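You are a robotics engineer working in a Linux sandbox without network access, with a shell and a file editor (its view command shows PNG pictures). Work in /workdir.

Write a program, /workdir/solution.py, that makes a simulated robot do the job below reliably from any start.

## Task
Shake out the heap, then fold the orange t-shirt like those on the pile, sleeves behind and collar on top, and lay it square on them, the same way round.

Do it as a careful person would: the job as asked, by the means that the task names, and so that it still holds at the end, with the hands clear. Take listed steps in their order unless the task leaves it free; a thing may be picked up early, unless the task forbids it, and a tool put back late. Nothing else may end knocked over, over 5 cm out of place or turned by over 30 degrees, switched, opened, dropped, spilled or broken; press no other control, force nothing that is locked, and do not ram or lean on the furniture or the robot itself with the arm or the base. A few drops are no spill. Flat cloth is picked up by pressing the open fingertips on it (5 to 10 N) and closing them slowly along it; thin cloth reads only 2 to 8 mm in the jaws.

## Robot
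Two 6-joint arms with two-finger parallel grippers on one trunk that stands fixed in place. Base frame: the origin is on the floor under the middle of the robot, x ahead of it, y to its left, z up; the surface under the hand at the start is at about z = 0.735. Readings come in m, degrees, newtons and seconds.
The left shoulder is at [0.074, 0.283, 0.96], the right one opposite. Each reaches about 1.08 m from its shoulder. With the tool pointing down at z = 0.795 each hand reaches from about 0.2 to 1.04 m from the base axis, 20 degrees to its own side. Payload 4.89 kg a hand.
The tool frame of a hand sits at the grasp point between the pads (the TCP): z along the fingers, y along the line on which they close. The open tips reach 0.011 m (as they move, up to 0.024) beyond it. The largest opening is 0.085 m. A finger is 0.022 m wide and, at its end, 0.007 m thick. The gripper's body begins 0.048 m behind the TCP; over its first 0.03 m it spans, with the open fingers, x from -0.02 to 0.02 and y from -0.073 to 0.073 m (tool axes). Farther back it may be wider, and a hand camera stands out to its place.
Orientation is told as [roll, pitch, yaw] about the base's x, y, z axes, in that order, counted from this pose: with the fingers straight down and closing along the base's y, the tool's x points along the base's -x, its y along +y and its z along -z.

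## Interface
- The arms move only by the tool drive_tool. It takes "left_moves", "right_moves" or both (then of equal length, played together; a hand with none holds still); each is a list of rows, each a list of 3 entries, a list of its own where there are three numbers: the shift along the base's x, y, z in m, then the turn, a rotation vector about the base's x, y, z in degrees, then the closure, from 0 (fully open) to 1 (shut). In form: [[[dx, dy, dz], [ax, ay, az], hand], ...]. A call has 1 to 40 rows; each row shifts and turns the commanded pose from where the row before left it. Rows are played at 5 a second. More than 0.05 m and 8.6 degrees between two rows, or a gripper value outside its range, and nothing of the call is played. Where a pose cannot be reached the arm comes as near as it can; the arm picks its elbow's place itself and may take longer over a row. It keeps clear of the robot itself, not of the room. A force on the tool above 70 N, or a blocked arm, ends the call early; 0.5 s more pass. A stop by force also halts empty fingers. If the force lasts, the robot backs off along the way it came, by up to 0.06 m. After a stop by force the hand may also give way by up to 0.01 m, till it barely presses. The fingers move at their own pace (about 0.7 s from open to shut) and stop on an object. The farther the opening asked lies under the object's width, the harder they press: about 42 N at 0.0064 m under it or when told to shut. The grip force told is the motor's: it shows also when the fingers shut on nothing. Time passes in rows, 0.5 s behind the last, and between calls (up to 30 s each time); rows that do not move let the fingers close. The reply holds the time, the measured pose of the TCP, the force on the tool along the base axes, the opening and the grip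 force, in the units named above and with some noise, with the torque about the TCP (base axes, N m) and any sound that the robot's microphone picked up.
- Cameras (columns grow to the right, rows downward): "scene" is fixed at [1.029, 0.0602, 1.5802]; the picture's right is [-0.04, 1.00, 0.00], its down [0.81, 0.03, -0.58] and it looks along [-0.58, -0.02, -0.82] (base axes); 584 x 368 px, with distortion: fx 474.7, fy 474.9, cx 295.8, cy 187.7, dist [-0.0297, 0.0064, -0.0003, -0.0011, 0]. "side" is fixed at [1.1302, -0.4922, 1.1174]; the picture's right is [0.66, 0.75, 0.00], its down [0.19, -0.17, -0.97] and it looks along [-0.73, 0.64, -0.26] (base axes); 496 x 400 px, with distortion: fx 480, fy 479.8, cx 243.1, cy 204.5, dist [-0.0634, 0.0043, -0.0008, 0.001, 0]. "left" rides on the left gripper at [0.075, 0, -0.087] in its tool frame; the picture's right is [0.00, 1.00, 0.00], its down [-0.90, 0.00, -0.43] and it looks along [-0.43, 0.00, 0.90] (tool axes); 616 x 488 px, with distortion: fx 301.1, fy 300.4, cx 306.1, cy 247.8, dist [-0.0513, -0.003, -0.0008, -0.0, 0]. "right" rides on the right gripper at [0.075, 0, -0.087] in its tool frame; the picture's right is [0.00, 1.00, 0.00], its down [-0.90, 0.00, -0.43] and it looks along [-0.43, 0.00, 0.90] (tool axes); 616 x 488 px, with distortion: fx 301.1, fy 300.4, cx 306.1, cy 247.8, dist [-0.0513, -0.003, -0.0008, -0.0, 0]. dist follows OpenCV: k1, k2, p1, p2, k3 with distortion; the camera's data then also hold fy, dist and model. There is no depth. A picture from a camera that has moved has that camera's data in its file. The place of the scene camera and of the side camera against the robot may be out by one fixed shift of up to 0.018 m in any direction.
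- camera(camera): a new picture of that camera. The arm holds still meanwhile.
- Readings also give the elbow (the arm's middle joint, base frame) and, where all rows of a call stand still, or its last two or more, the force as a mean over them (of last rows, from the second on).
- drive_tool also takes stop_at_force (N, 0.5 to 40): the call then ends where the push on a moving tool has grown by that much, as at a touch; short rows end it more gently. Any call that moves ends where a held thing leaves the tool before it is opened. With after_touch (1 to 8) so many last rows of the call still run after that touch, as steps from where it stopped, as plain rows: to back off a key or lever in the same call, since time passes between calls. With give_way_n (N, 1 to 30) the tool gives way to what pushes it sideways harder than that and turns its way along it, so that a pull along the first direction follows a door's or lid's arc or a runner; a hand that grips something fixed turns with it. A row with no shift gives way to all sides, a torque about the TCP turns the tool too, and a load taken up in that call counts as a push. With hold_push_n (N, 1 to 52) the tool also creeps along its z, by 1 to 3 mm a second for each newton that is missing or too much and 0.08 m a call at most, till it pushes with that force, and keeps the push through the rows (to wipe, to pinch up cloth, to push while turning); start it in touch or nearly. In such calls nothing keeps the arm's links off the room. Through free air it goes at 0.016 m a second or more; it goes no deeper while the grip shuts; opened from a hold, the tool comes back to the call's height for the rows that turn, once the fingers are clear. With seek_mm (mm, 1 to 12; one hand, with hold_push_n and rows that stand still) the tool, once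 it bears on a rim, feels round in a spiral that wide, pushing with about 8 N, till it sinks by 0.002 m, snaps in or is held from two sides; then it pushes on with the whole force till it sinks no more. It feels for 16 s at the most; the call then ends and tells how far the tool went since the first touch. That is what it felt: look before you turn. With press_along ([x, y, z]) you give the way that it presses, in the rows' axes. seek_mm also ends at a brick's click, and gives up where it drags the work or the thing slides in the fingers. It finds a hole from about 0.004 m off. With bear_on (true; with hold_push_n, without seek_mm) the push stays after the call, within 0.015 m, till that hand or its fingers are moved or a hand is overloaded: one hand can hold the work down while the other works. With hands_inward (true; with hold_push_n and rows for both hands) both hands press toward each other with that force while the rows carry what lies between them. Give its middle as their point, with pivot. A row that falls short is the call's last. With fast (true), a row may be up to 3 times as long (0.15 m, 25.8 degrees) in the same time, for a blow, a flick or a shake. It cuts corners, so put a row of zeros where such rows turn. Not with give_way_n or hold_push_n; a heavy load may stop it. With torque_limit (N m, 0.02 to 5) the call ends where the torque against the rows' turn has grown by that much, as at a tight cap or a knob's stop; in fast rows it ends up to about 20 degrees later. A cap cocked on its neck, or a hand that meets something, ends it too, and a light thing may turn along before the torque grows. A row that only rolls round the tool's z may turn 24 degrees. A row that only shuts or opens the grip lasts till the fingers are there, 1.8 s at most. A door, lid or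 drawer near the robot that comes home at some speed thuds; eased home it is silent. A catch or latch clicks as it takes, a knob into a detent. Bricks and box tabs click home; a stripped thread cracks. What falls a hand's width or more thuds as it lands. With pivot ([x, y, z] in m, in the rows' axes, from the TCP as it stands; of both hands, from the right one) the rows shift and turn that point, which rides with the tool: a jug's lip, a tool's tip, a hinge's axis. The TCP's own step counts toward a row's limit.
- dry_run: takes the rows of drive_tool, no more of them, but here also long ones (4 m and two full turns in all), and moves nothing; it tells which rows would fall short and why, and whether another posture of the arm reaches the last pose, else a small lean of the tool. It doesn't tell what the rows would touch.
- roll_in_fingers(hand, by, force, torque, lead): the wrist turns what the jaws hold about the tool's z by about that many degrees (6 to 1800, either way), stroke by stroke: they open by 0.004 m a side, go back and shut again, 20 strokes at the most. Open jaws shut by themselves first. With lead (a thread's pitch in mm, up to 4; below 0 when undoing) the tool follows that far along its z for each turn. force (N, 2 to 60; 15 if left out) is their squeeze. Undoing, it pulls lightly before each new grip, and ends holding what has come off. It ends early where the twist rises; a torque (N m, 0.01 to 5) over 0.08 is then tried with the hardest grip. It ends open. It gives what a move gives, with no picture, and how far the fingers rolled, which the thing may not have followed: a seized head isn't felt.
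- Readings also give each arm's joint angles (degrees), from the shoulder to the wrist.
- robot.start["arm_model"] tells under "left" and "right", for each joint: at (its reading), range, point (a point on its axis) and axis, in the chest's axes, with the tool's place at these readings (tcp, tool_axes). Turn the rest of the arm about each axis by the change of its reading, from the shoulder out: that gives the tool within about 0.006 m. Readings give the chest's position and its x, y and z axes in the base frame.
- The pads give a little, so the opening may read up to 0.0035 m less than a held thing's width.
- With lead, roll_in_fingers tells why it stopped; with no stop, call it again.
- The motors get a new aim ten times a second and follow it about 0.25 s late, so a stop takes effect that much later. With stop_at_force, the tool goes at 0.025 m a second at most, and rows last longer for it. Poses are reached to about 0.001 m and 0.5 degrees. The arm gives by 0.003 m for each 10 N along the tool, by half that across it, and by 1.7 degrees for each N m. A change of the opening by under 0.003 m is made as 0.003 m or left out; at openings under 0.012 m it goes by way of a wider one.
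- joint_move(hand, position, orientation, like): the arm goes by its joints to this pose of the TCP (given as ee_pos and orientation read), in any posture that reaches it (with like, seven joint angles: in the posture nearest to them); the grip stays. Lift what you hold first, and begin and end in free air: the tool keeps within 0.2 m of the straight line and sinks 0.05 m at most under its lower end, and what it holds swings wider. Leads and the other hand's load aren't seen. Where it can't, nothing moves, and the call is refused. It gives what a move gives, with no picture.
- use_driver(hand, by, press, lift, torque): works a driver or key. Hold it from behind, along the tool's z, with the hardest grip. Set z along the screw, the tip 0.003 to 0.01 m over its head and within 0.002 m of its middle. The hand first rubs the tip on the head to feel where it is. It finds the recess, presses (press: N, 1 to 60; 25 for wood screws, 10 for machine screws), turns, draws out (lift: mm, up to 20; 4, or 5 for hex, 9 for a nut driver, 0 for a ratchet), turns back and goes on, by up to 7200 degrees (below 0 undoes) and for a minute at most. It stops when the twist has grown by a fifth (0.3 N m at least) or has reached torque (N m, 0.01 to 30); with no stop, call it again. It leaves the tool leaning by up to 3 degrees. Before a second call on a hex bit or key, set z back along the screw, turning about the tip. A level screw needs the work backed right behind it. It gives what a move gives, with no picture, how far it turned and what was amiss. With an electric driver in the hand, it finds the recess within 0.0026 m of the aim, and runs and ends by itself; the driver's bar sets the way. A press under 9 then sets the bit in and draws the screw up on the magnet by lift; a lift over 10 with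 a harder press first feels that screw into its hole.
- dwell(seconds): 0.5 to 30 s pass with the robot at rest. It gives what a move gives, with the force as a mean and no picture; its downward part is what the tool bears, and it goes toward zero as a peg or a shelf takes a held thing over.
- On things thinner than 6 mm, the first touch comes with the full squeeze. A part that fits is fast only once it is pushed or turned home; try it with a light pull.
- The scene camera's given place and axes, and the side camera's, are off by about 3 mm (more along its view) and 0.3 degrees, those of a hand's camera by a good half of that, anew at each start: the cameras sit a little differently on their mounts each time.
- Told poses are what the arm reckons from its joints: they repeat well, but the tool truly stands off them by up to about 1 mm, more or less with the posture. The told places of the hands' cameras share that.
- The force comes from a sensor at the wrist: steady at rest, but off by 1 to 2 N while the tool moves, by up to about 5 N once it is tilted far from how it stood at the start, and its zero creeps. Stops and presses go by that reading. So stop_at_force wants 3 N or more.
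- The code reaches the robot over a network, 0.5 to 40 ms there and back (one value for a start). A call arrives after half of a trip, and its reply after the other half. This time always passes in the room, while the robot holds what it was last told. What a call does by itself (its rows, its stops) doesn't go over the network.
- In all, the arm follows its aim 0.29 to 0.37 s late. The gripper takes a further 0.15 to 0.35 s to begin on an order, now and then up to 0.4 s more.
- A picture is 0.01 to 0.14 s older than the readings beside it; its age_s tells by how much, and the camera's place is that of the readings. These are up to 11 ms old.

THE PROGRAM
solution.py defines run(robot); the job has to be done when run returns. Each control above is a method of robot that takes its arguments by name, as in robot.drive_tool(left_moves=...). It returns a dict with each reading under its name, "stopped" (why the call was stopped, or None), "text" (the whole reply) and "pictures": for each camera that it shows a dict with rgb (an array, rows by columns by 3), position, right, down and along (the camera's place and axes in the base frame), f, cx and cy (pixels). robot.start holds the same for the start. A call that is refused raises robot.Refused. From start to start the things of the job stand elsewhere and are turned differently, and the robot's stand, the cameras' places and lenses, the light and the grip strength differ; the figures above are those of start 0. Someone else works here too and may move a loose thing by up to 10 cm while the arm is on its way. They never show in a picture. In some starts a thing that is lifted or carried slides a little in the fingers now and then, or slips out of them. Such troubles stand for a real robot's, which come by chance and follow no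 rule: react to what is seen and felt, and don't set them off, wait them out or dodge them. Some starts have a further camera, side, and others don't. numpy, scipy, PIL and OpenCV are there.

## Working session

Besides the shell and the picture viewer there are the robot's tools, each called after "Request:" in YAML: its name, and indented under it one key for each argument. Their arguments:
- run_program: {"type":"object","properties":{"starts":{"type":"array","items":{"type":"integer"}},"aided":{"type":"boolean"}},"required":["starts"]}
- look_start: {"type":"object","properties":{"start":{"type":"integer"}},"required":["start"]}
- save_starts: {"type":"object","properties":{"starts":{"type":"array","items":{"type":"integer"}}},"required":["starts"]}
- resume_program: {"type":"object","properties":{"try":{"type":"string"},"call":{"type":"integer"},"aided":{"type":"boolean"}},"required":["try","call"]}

Start 0 reads:
clock: 0.0
left_ee_pos: [0.6974, 0.3499, 1.0286]
left_orientation: [0.0, 0.0, 0.0]
left_force: [0.0, 0.0, 0.0]
left_moment: [0.0, 0.0, 0.0]
left_opening: 0.0852
left_gripper_force: 0.1
left_joint angles: [-5.8, 20.0, 0.0, 83.1, 103.1, 90.0, -5.8]
left_elbow: [0.205, 0.4281, 1.3589]
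right_ee_pos: [0.5588, -0.2865, 1.0868]
right_orientation: [0.0, 0.0, 0.0]
right_force: [0.0, 0.0, 0.0]
right_moment: [0.0, 0.0, 0.0]
right_opening: 0.0852
right_gripper_force: 0.0
right_joint angles: [0.0, 1.5, 0.0, 96.8, 98.2, 90.0, 0.0]
right_elbow: [0.0711, -0.4129, 1.3851]
chest position: [0.0, -0.0, 0.9599]
chest axes: [[1.0, -0.0002, 0.0], [0.0002, 1.0, 0.0], [0.0, 0.0, 1.0]]
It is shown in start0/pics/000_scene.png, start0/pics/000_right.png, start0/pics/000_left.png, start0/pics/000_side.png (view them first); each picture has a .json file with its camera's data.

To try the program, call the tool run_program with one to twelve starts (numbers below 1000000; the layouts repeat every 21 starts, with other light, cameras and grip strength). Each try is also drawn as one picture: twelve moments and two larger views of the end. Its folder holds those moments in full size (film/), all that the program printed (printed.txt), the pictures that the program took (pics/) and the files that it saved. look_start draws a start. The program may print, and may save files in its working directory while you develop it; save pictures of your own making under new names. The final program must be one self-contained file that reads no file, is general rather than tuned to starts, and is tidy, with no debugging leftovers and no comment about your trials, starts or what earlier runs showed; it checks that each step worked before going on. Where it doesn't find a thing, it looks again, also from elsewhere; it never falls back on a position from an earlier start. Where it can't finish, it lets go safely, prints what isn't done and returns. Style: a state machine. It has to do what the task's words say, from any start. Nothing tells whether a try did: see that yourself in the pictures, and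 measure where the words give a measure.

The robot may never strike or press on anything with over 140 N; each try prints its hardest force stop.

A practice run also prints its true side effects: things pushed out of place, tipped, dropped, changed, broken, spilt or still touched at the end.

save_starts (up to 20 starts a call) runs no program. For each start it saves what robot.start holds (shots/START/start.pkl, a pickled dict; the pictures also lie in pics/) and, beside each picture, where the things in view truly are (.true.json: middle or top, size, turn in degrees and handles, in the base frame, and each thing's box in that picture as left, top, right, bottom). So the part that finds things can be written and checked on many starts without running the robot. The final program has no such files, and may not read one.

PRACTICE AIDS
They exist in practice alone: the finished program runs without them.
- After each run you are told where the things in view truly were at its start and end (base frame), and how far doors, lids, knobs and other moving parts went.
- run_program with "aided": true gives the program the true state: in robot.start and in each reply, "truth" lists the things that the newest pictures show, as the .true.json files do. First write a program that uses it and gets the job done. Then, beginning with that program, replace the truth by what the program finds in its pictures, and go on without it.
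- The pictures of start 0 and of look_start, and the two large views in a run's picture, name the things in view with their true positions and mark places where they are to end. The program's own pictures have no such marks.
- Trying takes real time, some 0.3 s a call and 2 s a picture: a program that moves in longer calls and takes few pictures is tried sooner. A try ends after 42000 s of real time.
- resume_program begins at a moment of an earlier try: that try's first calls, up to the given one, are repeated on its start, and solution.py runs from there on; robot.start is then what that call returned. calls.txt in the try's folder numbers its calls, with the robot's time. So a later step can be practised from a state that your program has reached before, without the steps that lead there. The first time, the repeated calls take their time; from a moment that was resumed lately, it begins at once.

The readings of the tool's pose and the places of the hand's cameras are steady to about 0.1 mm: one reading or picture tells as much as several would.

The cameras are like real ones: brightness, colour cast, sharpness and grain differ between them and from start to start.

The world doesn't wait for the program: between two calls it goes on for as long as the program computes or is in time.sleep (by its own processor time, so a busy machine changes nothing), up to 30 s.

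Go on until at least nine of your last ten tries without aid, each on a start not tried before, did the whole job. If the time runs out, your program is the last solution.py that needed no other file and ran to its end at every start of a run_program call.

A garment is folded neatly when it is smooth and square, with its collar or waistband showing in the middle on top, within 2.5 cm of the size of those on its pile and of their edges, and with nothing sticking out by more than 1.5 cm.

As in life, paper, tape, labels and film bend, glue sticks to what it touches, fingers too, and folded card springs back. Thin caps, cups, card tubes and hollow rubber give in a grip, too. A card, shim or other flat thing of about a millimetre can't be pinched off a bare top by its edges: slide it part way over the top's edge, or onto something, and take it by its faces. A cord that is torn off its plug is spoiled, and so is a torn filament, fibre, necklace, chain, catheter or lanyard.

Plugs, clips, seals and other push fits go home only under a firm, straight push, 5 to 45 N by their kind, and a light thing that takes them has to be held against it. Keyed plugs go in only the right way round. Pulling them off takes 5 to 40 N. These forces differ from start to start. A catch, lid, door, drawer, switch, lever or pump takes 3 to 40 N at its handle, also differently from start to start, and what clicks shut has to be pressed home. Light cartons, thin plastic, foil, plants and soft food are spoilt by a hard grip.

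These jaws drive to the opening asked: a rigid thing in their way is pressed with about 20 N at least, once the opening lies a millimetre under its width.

```bash
cd /workdir; ls -laR . | head -50; nproc; free -g; python3 -c "import sys, numpy, scipy, cv2; print(sys.version, numpy.__version__, scipy.__version__, cv2.__version__)"; pip list 2>/dev/null | head -50
```

```text
.:
total 16
drwxr-xr-x  4 agent agent 4096 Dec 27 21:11 .
drwxr-xr-x 22 root  root  4096 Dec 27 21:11 ..
drwxr-xr-x  2 agent agent 4096 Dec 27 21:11 pics
drwxr-xr-x  3 agent agent 4096 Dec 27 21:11 start0

./pics:
total 8
drwxr-xr-x 2 agent agent 4096 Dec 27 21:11 .
drwxr-xr-x 4 agent agent 4096 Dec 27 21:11 ..

./start0:
total 12
drwxr-xr-x 3 agent agent 4096 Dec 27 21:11 .
drwxr-xr-x 4 agent agent 4096 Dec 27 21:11 ..
drwxr-xr-x 2 agent agent 4096 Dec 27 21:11 pics

./start0/pics:
total 1312
drwxr-xr-x 2 agent agent   4096 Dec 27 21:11 .
drwxr-xr-x 3 agent agent   4096 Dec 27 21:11 ..
-rw-r--r-- 1 agent agent    274 Jan  1  1970 000_left.json
-rw-r--r-- 1 agent agent 378124 Jan  1  1970 000_left.png
-rw-r--r-- 1 agent agent    275 Jan  1  1970 000_right.json
-rw-r--r-- 1 agent agent 398226 Jan  1  1970 000_right.png
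-rw-r--r-- 1 agent agent    277 Jan  1  1970 000_scene.json
-rw-r--r-- 1 agent agent 283464 Jan  1  1970 000_scene.png
-rw-r--r-- 1 agent agent    276 Jan  1  1970 000_side.json
-rw-r--r-- 1 agent agent 247418 Jan  1  1970 000_side.png
2
               total        used        free      shared  buff/cache   available
Mem:               3           0           3           0           0           3
Swap:              0           0           0
3.13.15 (main, Aug  5 2026, 12:25:43) [GCC 15.3.0] 2.3.5 1.16.1 4.12.0
```

View /workdir/start0/pics/000_scene.png

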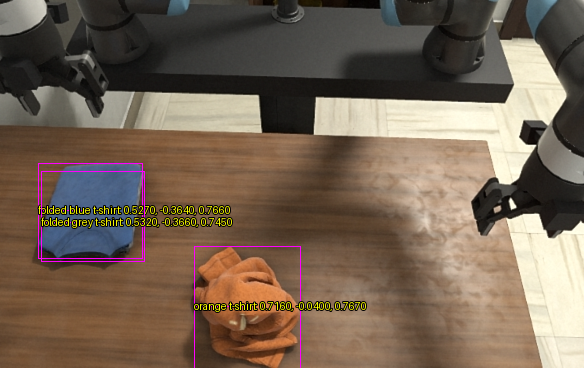

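View /workdir/start0/pics/000_side.png

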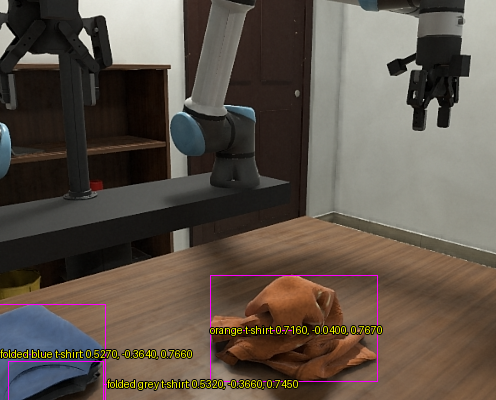

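View /workdir/start0/pics/000_left.png

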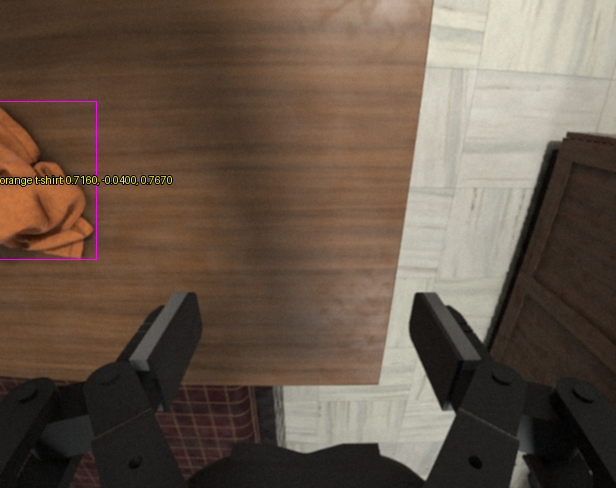

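View /workdir/start0/pics/000_right.png

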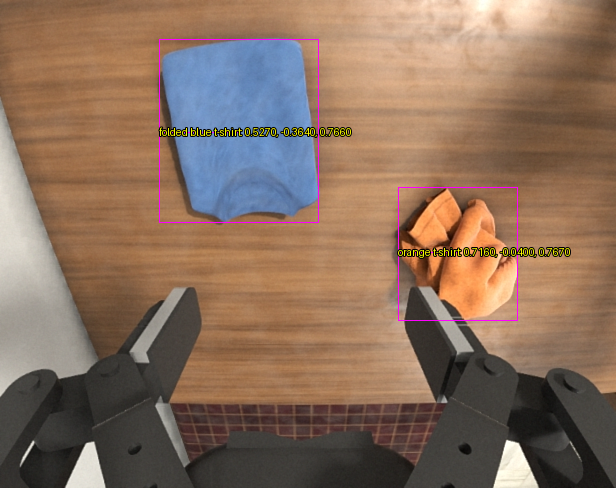

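Request:
save_starts:
  starts: [0,1,2,3,4,5,6,7,8,9,10,11,12,13,14,15,16,17,18,19]

```text
shots/0: start.pkl, pics/000_scene.true.json, pics/000_right.true.json, pics/000_left.true.json, pics/000_side.true.json
shots/1: start.pkl, pics/000_scene.true.json, pics/000_right.true.json, pics/000_left.true.json, pics/000_side.true.json
shots/2: start.pkl, pics/000_scene.true.json, pics/000_right.true.json, pics/000_left.true.json, pics/000_side.true.json
shots/3: start.pkl, pics/000_scene.true.json, pics/000_right.true.json, pics/000_left.true.json, pics/000_side.true.json
shots/4: start.pkl, pics/000_scene.true.json, pics/000_right.true.json, pics/000_left.true.json, pics/000_side.true.json
shots/5: start.pkl, pics/000_scene.true.json, pics/000_right.true.json, pics/000_left.true.json, pics/000_side.true.json
shots/6: start.pkl, pics/000_scene.true.json, pics/000_right.true.json, pics/000_left.true.json, pics/000_side.true.json
shots/7: start.pkl, pics/000_scene.true.json, pics/000_right.true.json, pics/000_left.true.json, pics/000_side.true.json
shots/8: start.pkl, pics/000_scene.true.json, pics/000_right.true.json, pics/000_left.true.json, pics/000_side.true.json
shots/9: start.pkl, pics/000_scene.true.json, pics/000_right.true.json, pics/000_left.true.json, pics/000_side.true.json
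shots/10: start.pkl, pics/000_scene.true.json, pics/000_right.true.json, pics/000_left.true.json, pics/000_side.true.json
shots/11: start.pkl, pics/000_scene.true.json, pics/000_right.true.json, pics/000_left.true.json, pics/000_side.true.json
shots/12: start.pkl, pics/000_scene.true.json, pics/000_right.true.json, pics/000_left.true.json, pics/000_side.true.json
shots/13: start.pkl, pics/000_scene.true.json, pics/000_right.true.json, pics/000_left.true.json, pics/000_side.true.json
shots/14: start.pkl, pics/000_scene.true.json, pics/000_right.true.json, pics/000_left.true.json, pics/000_side.true.json
shots/15: start.pkl, pics/000_scene.true.json, pics/000_right.true.json, pics/000_left.true.json, pics/000_side.true.json
shots/16: start.pkl, pics/000_scene.true.json, pics/000_right.true.json, pics/000_left.true.json, pics/000_side.true.json
shots/17: start.pkl, pics/000_scene.true.json, pics/000_right.true.json, pics/000_left.true.json, pics/000_side.true.json
shots/18: start.pkl, pics/000_scene.true.json, pics/000_right.true.json, pics/000_left.true.json, pics/000_side.true.json
shots/19: start.pkl, pics/000_scene.true.json, pics/000_right.true.json, pics/000_left.true.json, pics/000_side.true.json
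```

```bash
cd /workdir; cat start0/pics/*.json; ls shots shots/0 shots/0/pics; cat shots/0/pics/*.true.json
```

```text
{"position": [0.6221, 0.3505, 1.1161], "right": [0.0008, 1.0, -0.0012], "down": [0.9032, -0.0002, 0.4294], "along": [0.4294, -0.0015, -0.9032], "f": 301.1, "cx": 306.1, "cy": 247.8, "fy": 300.4, "dist": [-0.0513, -0.003, -0.0008, -0.0, 0], "model": "radial", "age_s": 0.028}{"position": [0.4843, -0.2865, 1.1737], "right": [0.0006, 1.0, -0.0009], "down": [0.9034, -0.0001, 0.4289], "along": [0.4289, -0.0011, -0.9034], "f": 301.1, "cx": 306.1, "cy": 247.8, "fy": 300.4, "dist": [-0.0513, -0.003, -0.0008, -0.0, 0], "model": "radial", "age_s": 0.039}{"position": [1.029, 0.0602, 1.5802], "right": [-0.0424, 0.9991, 0.0], "down": [0.8145, 0.0346, -0.5791], "along": [-0.5786, -0.0246, -0.8153], "f": 474.7, "cx": 295.8, "cy": 187.7, "fy": 474.9, "dist": [-0.0297, 0.0064, -0.0003, -0.0011, 0], "model": "radial", "age_s": 0.042}{"position": [1.1302, -0.4922, 1.1174], "right": [0.6597, 0.7515, 0.0], "down": [0.1935, -0.1699, -0.9663], "along": [-0.7262, 0.6375, -0.2575], "f": 480.0, "cx": 243.1, "cy": 204.5, "fy": 479.8, "dist": [-0.0634, 0.0043, -0.0008, 0.001, 0], "model": "radial", "age_s": 0.034}shots:
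0
1
10
11
12
13
14
15
16
17
18
19
2
3
4
5
6
7
8
9

shots/0:
pics
start.pkl

shots/0/pics:
000_left.json
000_left.png
000_left.true.json
000_right.json
000_right.png
000_right.true.json
000_scene.json
000_scene.png
000_scene.true.json
000_side.json
000_side.png
000_side.true.json
{"time_s": 0.0, "things": [{"name": "orange t-shirt", "centre": [0.716, -0.04, 0.767], "corners": [[0.82, 0.024, 0.738], [0.774, 0.057, 0.739], [0.595, -0.079, 0.743], [0.665, -0.135, 0.737]], "top_z": 0.846, "own_corners": [[0.717, 0.039, 0.736], [0.72, -0.033, 0.736], [0.614, -0.082, 0.736], [0.797, 0.009, 0.736]], "lies_open": 0.21, "neck": [0.687, -0.122, 0.74], "box": [-29, 101, 96, 259]}, {"name": "folded blue t-shirt", "centre": [0.527, -0.364, 0.766], "size": [0.189, 0.229, 0.021], "yaw": -86.0, "tilt": 0, "foot_top_z": [0.756, 0.777]}, {"name": "folded grey t-shirt", "centre": [0.532, -0.366, 0.745], "size": [0.189, 0.229, 0.021], "yaw": -87.0, "tilt": 0, "foot_top_z": [0.733, 0.757]}]}{"time_s": 0.0, "things": [{"name": "orange t-shirt", "centre": [0.716, -0.04, 0.767], "corners": [[0.82, 0.024, 0.738], [0.774, 0.057, 0.739], [0.595, -0.079, 0.743], [0.665, -0.135, 0.737]], "top_z": 0.846, "own_corners": [[0.717, 0.039, 0.736], [0.72, -0.033, 0.736], [0.614, -0.082, 0.736], [0.797, 0.009, 0.736]], "lies_open": 0.21, "neck": [0.687, -0.122, 0.74], "box": [398, 187, 517, 320]}, {"name": "folded blue t-shirt", "centre": [0.527, -0.364, 0.766], "size": [0.189, 0.229, 0.021], "yaw": -86.0, "tilt": 0, "foot_top_z": [0.756, 0.777], "box": [159, 39, 318, 222]}, {"name": "folded grey t-shirt", "centre": [0.532, -0.366, 0.745], "size": [0.189, 0.229, 0.021], "yaw": -87.0, "tilt": 0, "foot_top_z": [0.733, 0.757]}]}{"time_s": 0.0, "things": [{"name": "orange t-shirt", "centre": [0.716, -0.04, 0.767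], "corners": [[0.82, 0.024, 0.738], [0.774, 0.057, 0.739], [0.595, -0.079, 0.743], [0.665, -0.135, 0.737]], "top_z": 0.846, "own_corners": [[0.717, 0.039, 0.736], [0.72, -0.033, 0.736], [0.614, -0.082, 0.736], [0.797, 0.009, 0.736]], "lies_open": 0.21, "neck": [0.687, -0.122, 0.74], "box": [194, 246, 300, 369]}, {"name": "folded blue t-shirt", "centre": [0.527, -0.364, 0.766], "size": [0.189, 0.229, 0.021], "yaw": -86.0, "tilt": 0, "foot_top_z": [0.756, 0.777], "box": [38, 163, 142, 258]}, {"name": "folded grey t-shirt", "centre": [0.532, -0.366, 0.745], "size": [0.189, 0.229, 0.021], "yaw": -87.0, "tilt": 0, "foot_top_z": [0.733, 0.757], "box": [41, 171, 144, 261]}]}{"time_s": 0.0, "things": [{"name": "orange t-shirt", "centre": [0.716, -0.04, 0.767], "corners": [[0.82, 0.024, 0.738], [0.774, 0.057, 0.739], [0.595, -0.079, 0.743], [0.665, -0.135, 0.737]], "top_z": 0.846, "own_corners": [[0.717, 0.039, 0.736], [0.72, -0.033, 0.736], [0.614, -0.082, 0.736], [0.797, 0.009, 0.736]], "lies_open": 0.21, "neck": [0.687, -0.122, 0.74], "box": [210, 275, 377, 381]}, {"name": "folded blue t-shirt", "centre": [0.527, -0.364, 0.766], "size": [0.189, 0.229, 0.021], "yaw": -86.0, "tilt": 0, "foot_top_z": [0.756, 0.777], "box": [-17, 304, 105, 412]}, {"name": "folded grey t-shirt", "centre": [0.532, -0.366, 0.745], "size": [0.189, 0.229, 0.021], "yaw": -87.0, "tilt": 0, "foot_top_z": [0.733, 0.757], "box": [8, 361, 103, 412]}]}
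```

```bash
cd /workdir; mkdir -p dev; cat > dev/sheet.py <<'E'
import cv2, numpy as np, sys, json, pickle
for cam in ['scene','left','right','side']:
    ims=[]
    for s in range(20):
        im=cv2.imread(f'shots/{s}/pics/000_{cam}.png')
        if im is None: im=np.zeros((300,400,3),np.uint8)
        im=cv2.resize(im,(400,280)); cv2.putText(im,str(s),(5,25),0,0.8,(0,255,0),2)
        ims.append(im)
    cv2.imwrite(f'dev/sheet_{cam}.png',np.vstack([np.hstack(ims[i*4:i*4+4]) for i in range(5)]))
for s in range(20):
    st=pickle.load(open(f'shots/{s}/start.pkl','rb'))
    t=json.load(open(f'shots/{s}/pics/000_scene.true.json'))
    print(s, [ (k,p['rgb'].shape, round(p['f'])) for k,p in st['pictures'].items()], st['pictures']['scene']['position'], st['chest position'], st['left_ee_pos'],st['right_ee_pos'])
    for th in t['things']:
        print('    ',{k:v for k,v in th.items() if k in('name','centre','size','yaw','top_z','foot_top_z','lies_open')})
st=pickle.load(open(f'shots/0/start.pkl','rb'))
for k,v in st.items():
    if k!='pictures': print(k,v)
print({k:v for k,v in st['pictures']['scene'].items() if k!='rgb'})
E
python3 dev/sheet.py
```

```text
0 [('scene', (368, 584, 3), 475), ('right', (488, 616, 3), 301), ('left', (488, 616, 3), 301), ('side', (400, 496, 3), 480)] [1.029  0.0602 1.5802] [0.0, -0.0, 0.9599] [0.6974, 0.3499, 1.0286] [0.5588, -0.2865, 1.0868]
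     {'name': 'orange t-shirt', 'centre': [0.716, -0.04, 0.767], 'top_z': 0.846, 'lies_open': 0.21}
     {'name': 'folded blue t-shirt', 'centre': [0.527, -0.364, 0.766], 'size': [0.189, 0.229, 0.021], 'yaw': -86.0, 'foot_top_z': [0.756, 0.777]}
     {'name': 'folded grey t-shirt', 'centre': [0.532, -0.366, 0.745], 'size': [0.189, 0.229, 0.021], 'yaw': -87.0, 'foot_top_z': [0.733, 0.757]}
1 [('scene', (368, 584, 3), 484), ('right', (488, 616, 3), 301), ('left', (488, 616, 3), 301), ('side', (400, 496, 3), 505)] [ 1.3240e+00 -1.5000e-03  1.7881e+00] [0.0, -0.0002, 0.9602] [0.6804, 0.3504, 1.0278] [0.596, -0.3202, 1.0879]
     {'name': 'orange t-shirt', 'centre': [0.569, -0.038, 0.767], 'top_z': 0.846, 'lies_open': 0.21}
     {'name': 'folded blue t-shirt', 'centre': [0.414, -0.33, 0.766], 'size': [0.189, 0.229, 0.021], 'yaw': -68.0, 'foot_top_z': [0.756, 0.777]}
     {'name': 'folded grey t-shirt', 'centre': [0.417, -0.334, 0.745], 'size': [0.189, 0.229, 0.021], 'yaw': -70.0, 'foot_top_z': [0.733, 0.757]}
2 [('scene', (368, 584, 3), 484), ('right', (488, 616, 3), 301), ('left', (488, 616, 3), 301), ('side', (400, 496, 3), 505)] [ 0.8914 -0.1427  1.4593] [0.0, 0.0, 0.9599] [0.5385, 0.1565, 1.0176] [0.5403, -0.2622, 1.0482]
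     {'name': 'orange t-shirt', 'centre': [0.57, -0.034, 0.767], 'top_z': 0.846, 'lies_open': 0.21}
     {'name': 'folded blue t-shirt', 'centre': [0.358, -0.414, 0.766], 'size': [0.189, 0.229, 0.021], 'yaw': -82.0, 'foot_top_z': [0.756, 0.777]}
     {'name': 'folded grey t-shirt', 'centre': [0.362, -0.413, 0.745], 'size': [0.189, 0.229, 0.021], 'yaw': -83.0, 'foot_top_z': [0.733, 0.757]}
3 [('scene', (368, 584, 3), 484), ('right', (488, 616, 3), 301), ('left', (488, 616, 3), 301), ('side', (400, 496, 3), 505)] [ 1.0596 -0.2385  1.3731] [-0.0001, 0.0, 0.96] [0.5811, 0.3175, 1.1019] [0.6068, -0.181, 1.0031]
     {'name': 'orange t-shirt', 'centre': [0.664, 0.061, 0.767], 'top_z': 0.846, 'lies_open': 0.21}
     {'name': 'folded blue t-shirt', 'centre': [0.452, -0.362, 0.766], 'size': [0.189, 0.229, 0.021], 'yaw': -85.0, 'foot_top_z': [0.756, 0.777]}
     {'name': 'folded grey t-shirt', 'centre': [0.457, -0.364, 0.745], 'size': [0.189, 0.229, 0.021], 'yaw': -86.0, 'foot_top_z': [0.733, 0.757]}
4 [('scene', (368, 584, 3), 484), ('right', (488, 616, 3), 301), ('left', (488, 616, 3), 301), ('side', (400, 496, 3), 505)] [ 0.9588 -0.3629  1.4747] [-0.0001, 0.0, 0.9601] [0.6646, 0.1533, 1.0179] [0.6224, -0.3605, 1.0448]
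     {'name': 'orange t-shirt', 'centre': [0.582, -0.082, 0.767], 'top_z': 0.846, 'lies_open': 0.21}
     {'name': 'folded blue t-shirt', 'centre': [0.433, -0.364, 0.766], 'size': [0.189, 0.229, 0.021], 'yaw': -73.0, 'foot_top_z': [0.756, 0.777]}
     {'name': 'folded grey t-shirt', 'centre': [0.437, -0.366, 0.745], 'size': [0.189, 0.229, 0.021], 'yaw': -74.0, 'foot_top_z': [0.733, 0.757]}
5 [('scene', (368, 584, 3), 484), ('right', (488, 616, 3), 301), ('left', (488, 616, 3), 301), ('side', (400, 496, 3), 505)] [1.1269 0.0164 1.3537] [-0.0001, -0.0, 0.96] [0.652, 0.3164, 1.0404] [0.5548, -0.2146, 1.0444]
     {'name': 'orange t-shirt', 'centre': [0.621, -0.002, 0.767], 'top_z': 0.846, 'lies_open': 0.21}
     {'name': 'folded blue t-shirt', 'centre': [0.441, -0.456, 0.766], 'size': [0.189, 0.229, 0.021], 'yaw': -117.0, 'foot_top_z': [0.756, 0.777]}
     {'name': 'folded grey t-shirt', 'centre': [0.438, -0.456, 0.745], 'size': [0.189, 0.229, 0.021], 'yaw': -118.0, 'foot_top_z': [0.733, 0.757]}
6 [('scene', (368, 584, 3), 484), ('right', (488, 616, 3), 301), ('left', (488, 616, 3), 301), ('side', (400, 496, 3), 505)] [1.0132 0.0756 1.4193] [-0.0001, 0.0, 0.9602] [0.5919, 0.223, 1.066] [0.5493, -0.2657, 1.0558]
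     {'name': 'orange t-shirt', 'centre': [0.52, 0.031, 0.767], 'top_z': 0.846, 'lies_open': 0.21}
     {'name': 'folded blue t-shirt', 'centre': [0.371, -0.345, 0.766], 'size': [0.189, 0.229, 0.021], 'yaw': -74.0, 'foot_top_z': [0.756, 0.777]}
     {'name': 'folded grey t-shirt', 'centre': [0.375, -0.345, 0.745], 'size': [0.189, 0.229, 0.021], 'yaw': -75.0, 'foot_top_z': [0.733, 0.757]}
7 [('scene', (368, 584, 3), 484), ('right', (488, 616, 3), 301), ('left', (488, 616, 3), 301), ('side', (400, 496, 3), 505)] [ 1.1513 -0.2356  1.5034] [0.0001, -0.0, 0.9602] [0.5899, 0.0818, 1.0386] [0.5465, -0.4631, 1.0266]
     {'name': 'orange t-shirt', 'centre': [0.791, -0.29, 0.767], 'top_z': 0.846, 'lies_open': 0.21}
     {'name': 'folded blue t-shirt', 'centre': [0.591, -0.693, 0.766], 'size': [0.189, 0.229, 0.021], 'yaw': -104.0, 'foot_top_z': [0.756, 0.777]}
     {'name': 'folded grey t-shirt', 'centre': [0.59, -0.701, 0.745], 'size': [0.189, 0.229, 0.021], 'yaw': -105.0, 'foot_top_z': [0.733, 0.757]}
8 [('scene', (368, 584, 3), 484), ('right', (488, 616, 3), 301), ('left', (488, 616, 3), 301), ('side', (400, 496, 3), 505)] [1.3718 0.0741 1.65  ] [-0.0003, -0.0001, 0.9598] [0.5083, 0.2382, 1.1065] [0.5249, -0.1963, 1.0647]
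     {'name': 'orange t-shirt', 'centre': [0.726, 0.048, 0.767], 'top_z': 0.846, 'lies_open': 0.2}
     {'name': 'folded blue t-shirt', 'centre': [0.534, -0.225, 0.766], 'size': [0.189, 0.229, 0.021], 'yaw': -77.0, 'foot_top_z': [0.756, 0.777]}
     {'name': 'folded grey t-shirt', 'centre': [0.538, -0.223, 0.745], 'size': [0.189, 0.229, 0.021], 'yaw': -79.0, 'foot_top_z': [0.733, 0.757]}
9 [('scene', (368, 584, 3), 477), ('right', (488, 616, 3), 301), ('left', (488, 616, 3), 301), ('side', (400, 496, 3), 505)] [ 0.9153 -0.4119  1.3718] [0.0001, 0.0002, 0.9602] [0.5658, 0.2983, 1.0758] [0.5333, -0.1733, 1.0953]
     {'name': 'orange t-shirt', 'centre': [0.747, 0.008, 0.767], 'top_z': 0.846, 'lies_open': 0.2}
     {'name': 'folded blue t-shirt', 'centre': [0.527, -0.263, 0.766], 'size': [0.189, 0.229, 0.021], 'yaw': -101.0, 'foot_top_z': [0.756, 0.777]}
     {'name': 'folded grey t-shirt', 'centre': [0.527, -0.274, 0.745], 'size': [0.189, 0.229, 0.021], 'yaw': -102.0, 'foot_top_z': [0.733, 0.757]}
10 [('scene', (368, 584, 3), 484), ('right', (488, 616, 3), 301), ('left', (488, 616, 3), 301), ('side', (400, 496, 3), 505)] [ 1.2579 -0.2773  1.3031] [-0.0001, -0.0002, 0.9602] [0.5793, 0.2523, 1.0827] [0.6393, -0.2874, 1.0554]
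     {'name': 'orange t-shirt', 'centre': [0.759, -0.094, 0.767], 'top_z': 0.846, 'lies_open': 0.21}
     {'name': 'folded blue t-shirt', 'centre': [0.616, -0.439, 0.766], 'size': [0.189, 0.229, 0.021], 'yaw': -84.0, 'foot_top_z': [0.756, 0.777]}
     {'name': 'folded grey t-shirt', 'centre': [0.621, -0.439, 0.745], 'size': [0.189, 0.229, 0.021], 'yaw': -85.0, 'foot_top_z': [0.733, 0.757]}
11 [('scene', (368, 584, 3), 484), ('right', (488, 616, 3), 301), ('left', (488, 616, 3), 301), ('side', (400, 496, 3), 505)] [ 1.0974 -0.0717  1.4256] [-0.0001, -0.0001, 0.96] [0.6813, 0.1999, 1.001] [0.5396, -0.3497, 1.0948]
     {'name': 'orange t-shirt', 'centre': [0.563, -0.116, 0.767], 'top_z': 0.846, 'lies_open': 0.2}
     {'name': 'folded blue t-shirt', 'centre': [0.409, -0.495, 0.766], 'size': [0.189, 0.229, 0.021], 'yaw': -66.0, 'foot_top_z': [0.756, 0.777]}
     {'name': 'folded grey t-shirt', 'centre': [0.412, -0.501, 0.745], 'size': [0.189, 0.229, 0.021], 'yaw': -67.0, 'foot_top_z': [0.733, 0.757]}
12 [('scene', (368, 584, 3), 484), ('right', (488, 616, 3), 301), ('left', (488, 616, 3), 301), ('side', (400, 496, 3), 470)] [ 1.4115 -0.0865  1.5284] [0.0001, 0.0002, 0.9597] [0.5544, 0.0798, 1.0722] [0.5571, -0.5025, 0.9993]
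     {'name': 'orange t-shirt', 'centre': [0.611, -0.178, 0.767], 'top_z': 0.846, 'lies_open': 0.21}
     {'name': 'folded blue t-shirt', 'centre': [0.439, -0.522, 0.766], 'size': [0.189, 0.229, 0.021], 'yaw': -65.0, 'foot_top_z': [0.756, 0.777]}
     {'name': 'folded grey t-shirt', 'centre': [0.443, -0.529, 0.745], 'size': [0.189, 0.229, 0.021], 'yaw': -66.0, 'foot_top_z': [0.733, 0.757]}
13 [('scene', (368, 584, 3), 484), ('right', (488, 616, 3), 301), ('left', (488, 616, 3), 301), ('side', (400, 496, 3), 505)] [ 0.9727 -0.2941  1.4251] [-0.0, 0.0001, 0.9601] [0.5429, 0.1394, 1.0692] [0.5681, -0.3446, 1.0794]
     {'name': 'orange t-shirt', 'centre': [0.535, -0.016, 0.767], 'top_z': 0.846, 'lies_open': 0.21}
     {'name': 'folded blue t-shirt', 'centre': [0.418, -0.387, 0.766], 'size': [0.189, 0.229, 0.021], 'yaw': -66.0, 'foot_top_z': [0.756, 0.777]}
     {'name': 'folded grey t-shirt', 'centre': [0.421, -0.393, 0.745], 'size': [0.189, 0.229, 0.021], 'yaw': -67.0, 'foot_top_z': [0.733, 0.757]}
14 [('scene', (368, 584, 3), 484), ('right', (488, 616, 3), 301), ('left', (488, 616, 3), 301), ('side', (400, 496, 3), 505)] [ 1.0258 -0.2661  1.2707] [-0.0001, 0.0, 0.96] [0.5397, 0.1531, 1.0403] [0.535, -0.2846, 1.0132]
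     {'name': 'orange t-shirt', 'centre': [0.587, 0.037, 0.767], 'top_z': 0.846, 'lies_open': 0.21}
     {'name': 'folded blue t-shirt', 'centre': [0.411, -0.433, 0.766], 'size': [0.189, 0.229, 0.021], 'yaw': -122.0, 'foot_top_z': [0.756, 0.777]}
     {'name': 'folded grey t-shirt', 'centre': [0.407, -0.433, 0.745], 'size': [0.189, 0.229, 0.021], 'yaw': -124.0, 'foot_top_z': [0.733, 0.757]}
15 [('scene', (368, 584, 3), 484), ('right', (488, 616, 3), 301), ('left', (488, 616, 3), 301), ('side', (400, 496, 3), 505)] [1.0231 0.3491 1.4029] [-0.0, -0.0, 0.9599] [0.5916, 0.2115, 1.0885] [0.5602, -0.3413, 1.042]
     {'name': 'orange t-shirt', 'centre': [0.67, -0.108, 0.767], 'top_z': 0.846, 'lies_open': 0.21}
     {'name': 'folded blue t-shirt', 'centre': [0.509, -0.371, 0.766], 'size': [0.189, 0.229, 0.021], 'yaw': -101.0, 'foot_top_z': [0.756, 0.777]}
     {'name': 'folded grey t-shirt', 'centre': [0.508, -0.382, 0.745], 'size': [0.189, 0.229, 0.021], 'yaw': -103.0, 'foot_top_z': [0.733, 0.757]}
16 [('scene', (368, 584, 3), 484), ('right', (488, 616, 3), 301), ('left', (488, 616, 3), 301), ('side', (400, 496, 3), 505)] [ 1.0382 -0.2374  1.2923] [0.0, -0.0, 0.96] [0.6232, 0.244, 1.0396] [0.5687, -0.1892, 1.0254]
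     {'name': 'orange t-shirt', 'centre': [0.632, 0.066, 0.767], 'top_z': 0.846, 'lies_open': 0.21}
     {'name': 'folded blue t-shirt', 'centre': [0.383, -0.368, 0.766], 'size': [0.189, 0.229, 0.021], 'yaw': -57.0, 'foot_top_z': [0.756, 0.777]}
     {'name': 'folded grey t-shirt', 'centre': [0.386, -0.375, 0.745], 'size': [0.189, 0.229, 0.021], 'yaw': -58.0, 'foot_top_z': [0.733, 0.757]}
17 [('scene', (368, 584, 3), 484), ('right', (488, 616, 3), 301), ('left', (488, 616, 3), 301), ('side', (400, 496, 3), 505)] [0.9717 0.0523 1.4956] [-0.0001, -0.0001, 0.96] [0.6395, 0.3356, 1.0476] [0.5408, -0.1471, 1.0752]
     {'name': 'orange t-shirt', 'centre': [0.581, 0.082, 0.767], 'top_z': 0.846, 'lies_open': 0.2}
     {'name': 'folded blue t-shirt', 'centre': [0.346, -0.361, 0.766], 'size': [0.189, 0.229, 0.021], 'yaw': -94.0, 'foot_top_z': [0.756, 0.777]}
     {'name': 'folded grey t-shirt', 'centre': [0.347, -0.369, 0.745], 'size': [0.189, 0.229, 0.021], 'yaw': -95.0, 'foot_top_z': [0.733, 0.757]}
18 [('scene', (368, 584, 3), 484), ('right', (488, 616, 3), 301), ('left', (488, 616, 3), 301), ('side', (400, 496, 3), 505)] [0.8619 0.1928 1.4966] [0.0, -0.0, 0.9597] [0.5366, 0.1629, 1.096] [0.5823, -0.2852, 1.0696]
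     {'name': 'orange t-shirt', 'centre': [0.599, 0.032, 0.767], 'top_z': 0.846, 'lies_open': 0.21}
     {'name': 'folded blue t-shirt', 'centre': [0.488, -0.445, 0.766], 'size': [0.189, 0.229, 0.021], 'yaw': -81.0, 'foot_top_z': [0.756, 0.777]}
     {'name': 'folded grey t-shirt', 'centre': [0.492, -0.443, 0.745], 'size': [0.189, 0.229, 0.021], 'yaw': -83.0, 'foot_top_z': [0.733, 0.757]}
19 [('scene', (368, 584, 3), 484), ('right', (488, 616, 3), 301), ('left', (488, 616, 3), 301), ('side', (400, 496, 3), 505)] [0.2998 0.4209 1.4939] [-0.0001, 0.0001, 0.96] [0.6024, 0.2861, 1.0488] [0.5275, -0.1897, 1.0906]
     {'name': 'orange t-shirt', 'centre': [0.674, -0.043, 0.767], 'top_z': 0.846, 'lies_open': 0.2}
     {'name': 'folded blue t-shirt', 'centre': [0.451, -0.432, 0.766], 'size': [0.189, 0.229, 0.021], 'yaw': -83.0, 'foot_top_z': [0.756, 0.777]}
     {'name': 'folded grey t-shirt', 'centre': [0.455, -0.431, 0.745], 'size': [0.189, 0.229, 0.021], 'yaw': -84.0, 'foot_top_z': [0.733, 0.757]}
stopped None
text clock: 0.0
left_ee_pos: [0.6974, 0.3499, 1.0286]
left_orientation: [0.0, 0.0, 0.0]
left_force: [0.0, 0.0, 0.0]
left_moment: [0.0, 0.0, 0.0]
left_opening: 0.0852
left_gripper_force: 0.1
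left_joint angles: [-5.8, 20.0, 0.0, 83.1, 103.1, 90.0, -5.8]
left_elbow: [0.205, 0.4281, 1.3589]
right_ee_pos: [0.5588, -0.2865, 1.0868]
right_orientation: [0.0, 0.0, 0.0]
right_force: [0.0, 0.0, 0.0]
right_moment: [0.0, 0.0, 0.0]
right_opening: 0.0852
right_gripper_force: 0.0
right_joint angles: [0.0, 1.5, 0.0, 96.8, 98.2, 90.0, 0.0]
right_elbow: [0.0711, -0.4129, 1.3851]
chest position: [0.0, -0.0, 0.9599]
chest axes: [[1.0, -0.0002, 0.0], [0.0002, 1.0, 0.0], [0.0, 0.0, 1.0]]
clock 0.0
left_ee_pos [0.6974, 0.3499, 1.0286]
left_orientation [0.0, 0.0, 0.0]
left_force [0.0, 0.0, 0.0]
left_moment [0.0, 0.0, 0.0]
left_opening 0.0852
left_gripper_force 0.1
left_joint angles [-5.8, 20.0, 0.0, 83.1, 103.1, 90.0, -5.8]
left_elbow [0.205, 0.4281, 1.3589]
right_ee_pos [0.5588, -0.2865, 1.0868]
right_orientation [0.0, 0.0, 0.0]
right_force [0.0, 0.0, 0.0]
right_moment [0.0, 0.0, 0.0]
right_opening 0.0852
right_gripper_force 0.0
right_joint angles [0.0, 1.5, 0.0, 96.8, 98.2, 90.0, 0.0]
right_elbow [0.0711, -0.4129, 1.3851]
chest position [0.0, -0.0, 0.9599]
chest axes [[1.0, -0.0002, 0.0], [0.0002, 1.0, 0.0], [0.0, 0.0, 1.0]]
arm_model {'left': {'at': [-5.82, 19.96, 0.0, 83.14, 103.13, 89.98, -5.85], 'range': [[-170.0, 170.0], [-95.0, 112.0], [0.0, 0.0], [2.0, 164.0], [-66.0, 273.0], [-170.0, 170.0], [-175.0, 175.0]], 'point': [[0.06, 0.42, 0.0], [0.074, 0.2827, 0.0], [0.074, 0.2827, 0.0], [0.2051, 0.4277, 0.3995], [0.5849, 0.4664, 0.3106], [0.5978, 0.3401, 0.3106], [0.6973, 0.3502, 0.2107]], 'axis': [[0.0, 0.0, -1.0], [-0.1014, 0.9948, 0.0], [0.0, 0.0, 0.0], [-0.1014, 0.9948, 0.0], [0.1014, -0.9948, 0.0], [0.9948, 0.1014, 0.0005], [-0.0005, 0.0003, 1.0]], 'slides': [False, False, False, False, False, False, False], 'tcp': [0.6974, 0.3502, 0.0686], 'tool_axes': [[-1.0, 0.0005, -0.0005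], [0.0005, 1.0, -0.0003], [0.0005, -0.0003, -1.0]]}, 'right': {'at': [-0.04, 1.46, 0.0, 96.77, 98.22, 90.01, -0.03], 'range': [[-170.0, 170.0], [-95.0, 112.0], [0.0, 0.0], [2.0, 164.0], [-66.0, 273.0], [-170.0, 170.0], [-175.0, 175.0]], 'point': [[0.06, -0.42, 0.0], [0.0601, -0.282, 0.0], [0.0601, -0.282, 0.0], [0.0708, -0.413, 0.4249], [0.4588, -0.4133, 0.3687], [0.4589, -0.2863, 0.3687], [0.5589, -0.2864, 0.2687]], 'axis': [[0.0, 0.0, 1.0], [0.0007, 1.0, 0.0], [0.0, 0.0, 0.0], [0.0007, 1.0, 0.0], [-0.0007, -1.0, 0.0], [-1.0, 0.0007, 0.0002], [-0.0002, -0.0002, -1.0]], 'slides': [False, False, False, False, False, False, False], 'tcp': [0.5588, -0.2864, 0.1267], 'tool_axes': [[-1.0, 0.0002, 0.0002], [0.0002, 1.0, -0.0002], [-0.0002, -0.0002, -1.0]]}}
{'position': array([1.029 , 0.0602, 1.5802]), 'right': array([-0.0424,  0.9991,  0.    ]), 'down': array([ 0.8145,  0.0346, -0.5791]), 'along': array([-0.5786, -0.0246, -0.8153]), 'f': 474.7, 'cx': 295.8, 'cy': 187.7, 'fy': 474.9, 'dist': array([-0.0297,  0.0064, -0.0003, -0.0011,  0.    ]), 'model': 'radial', 'age_s': 0.042}
```

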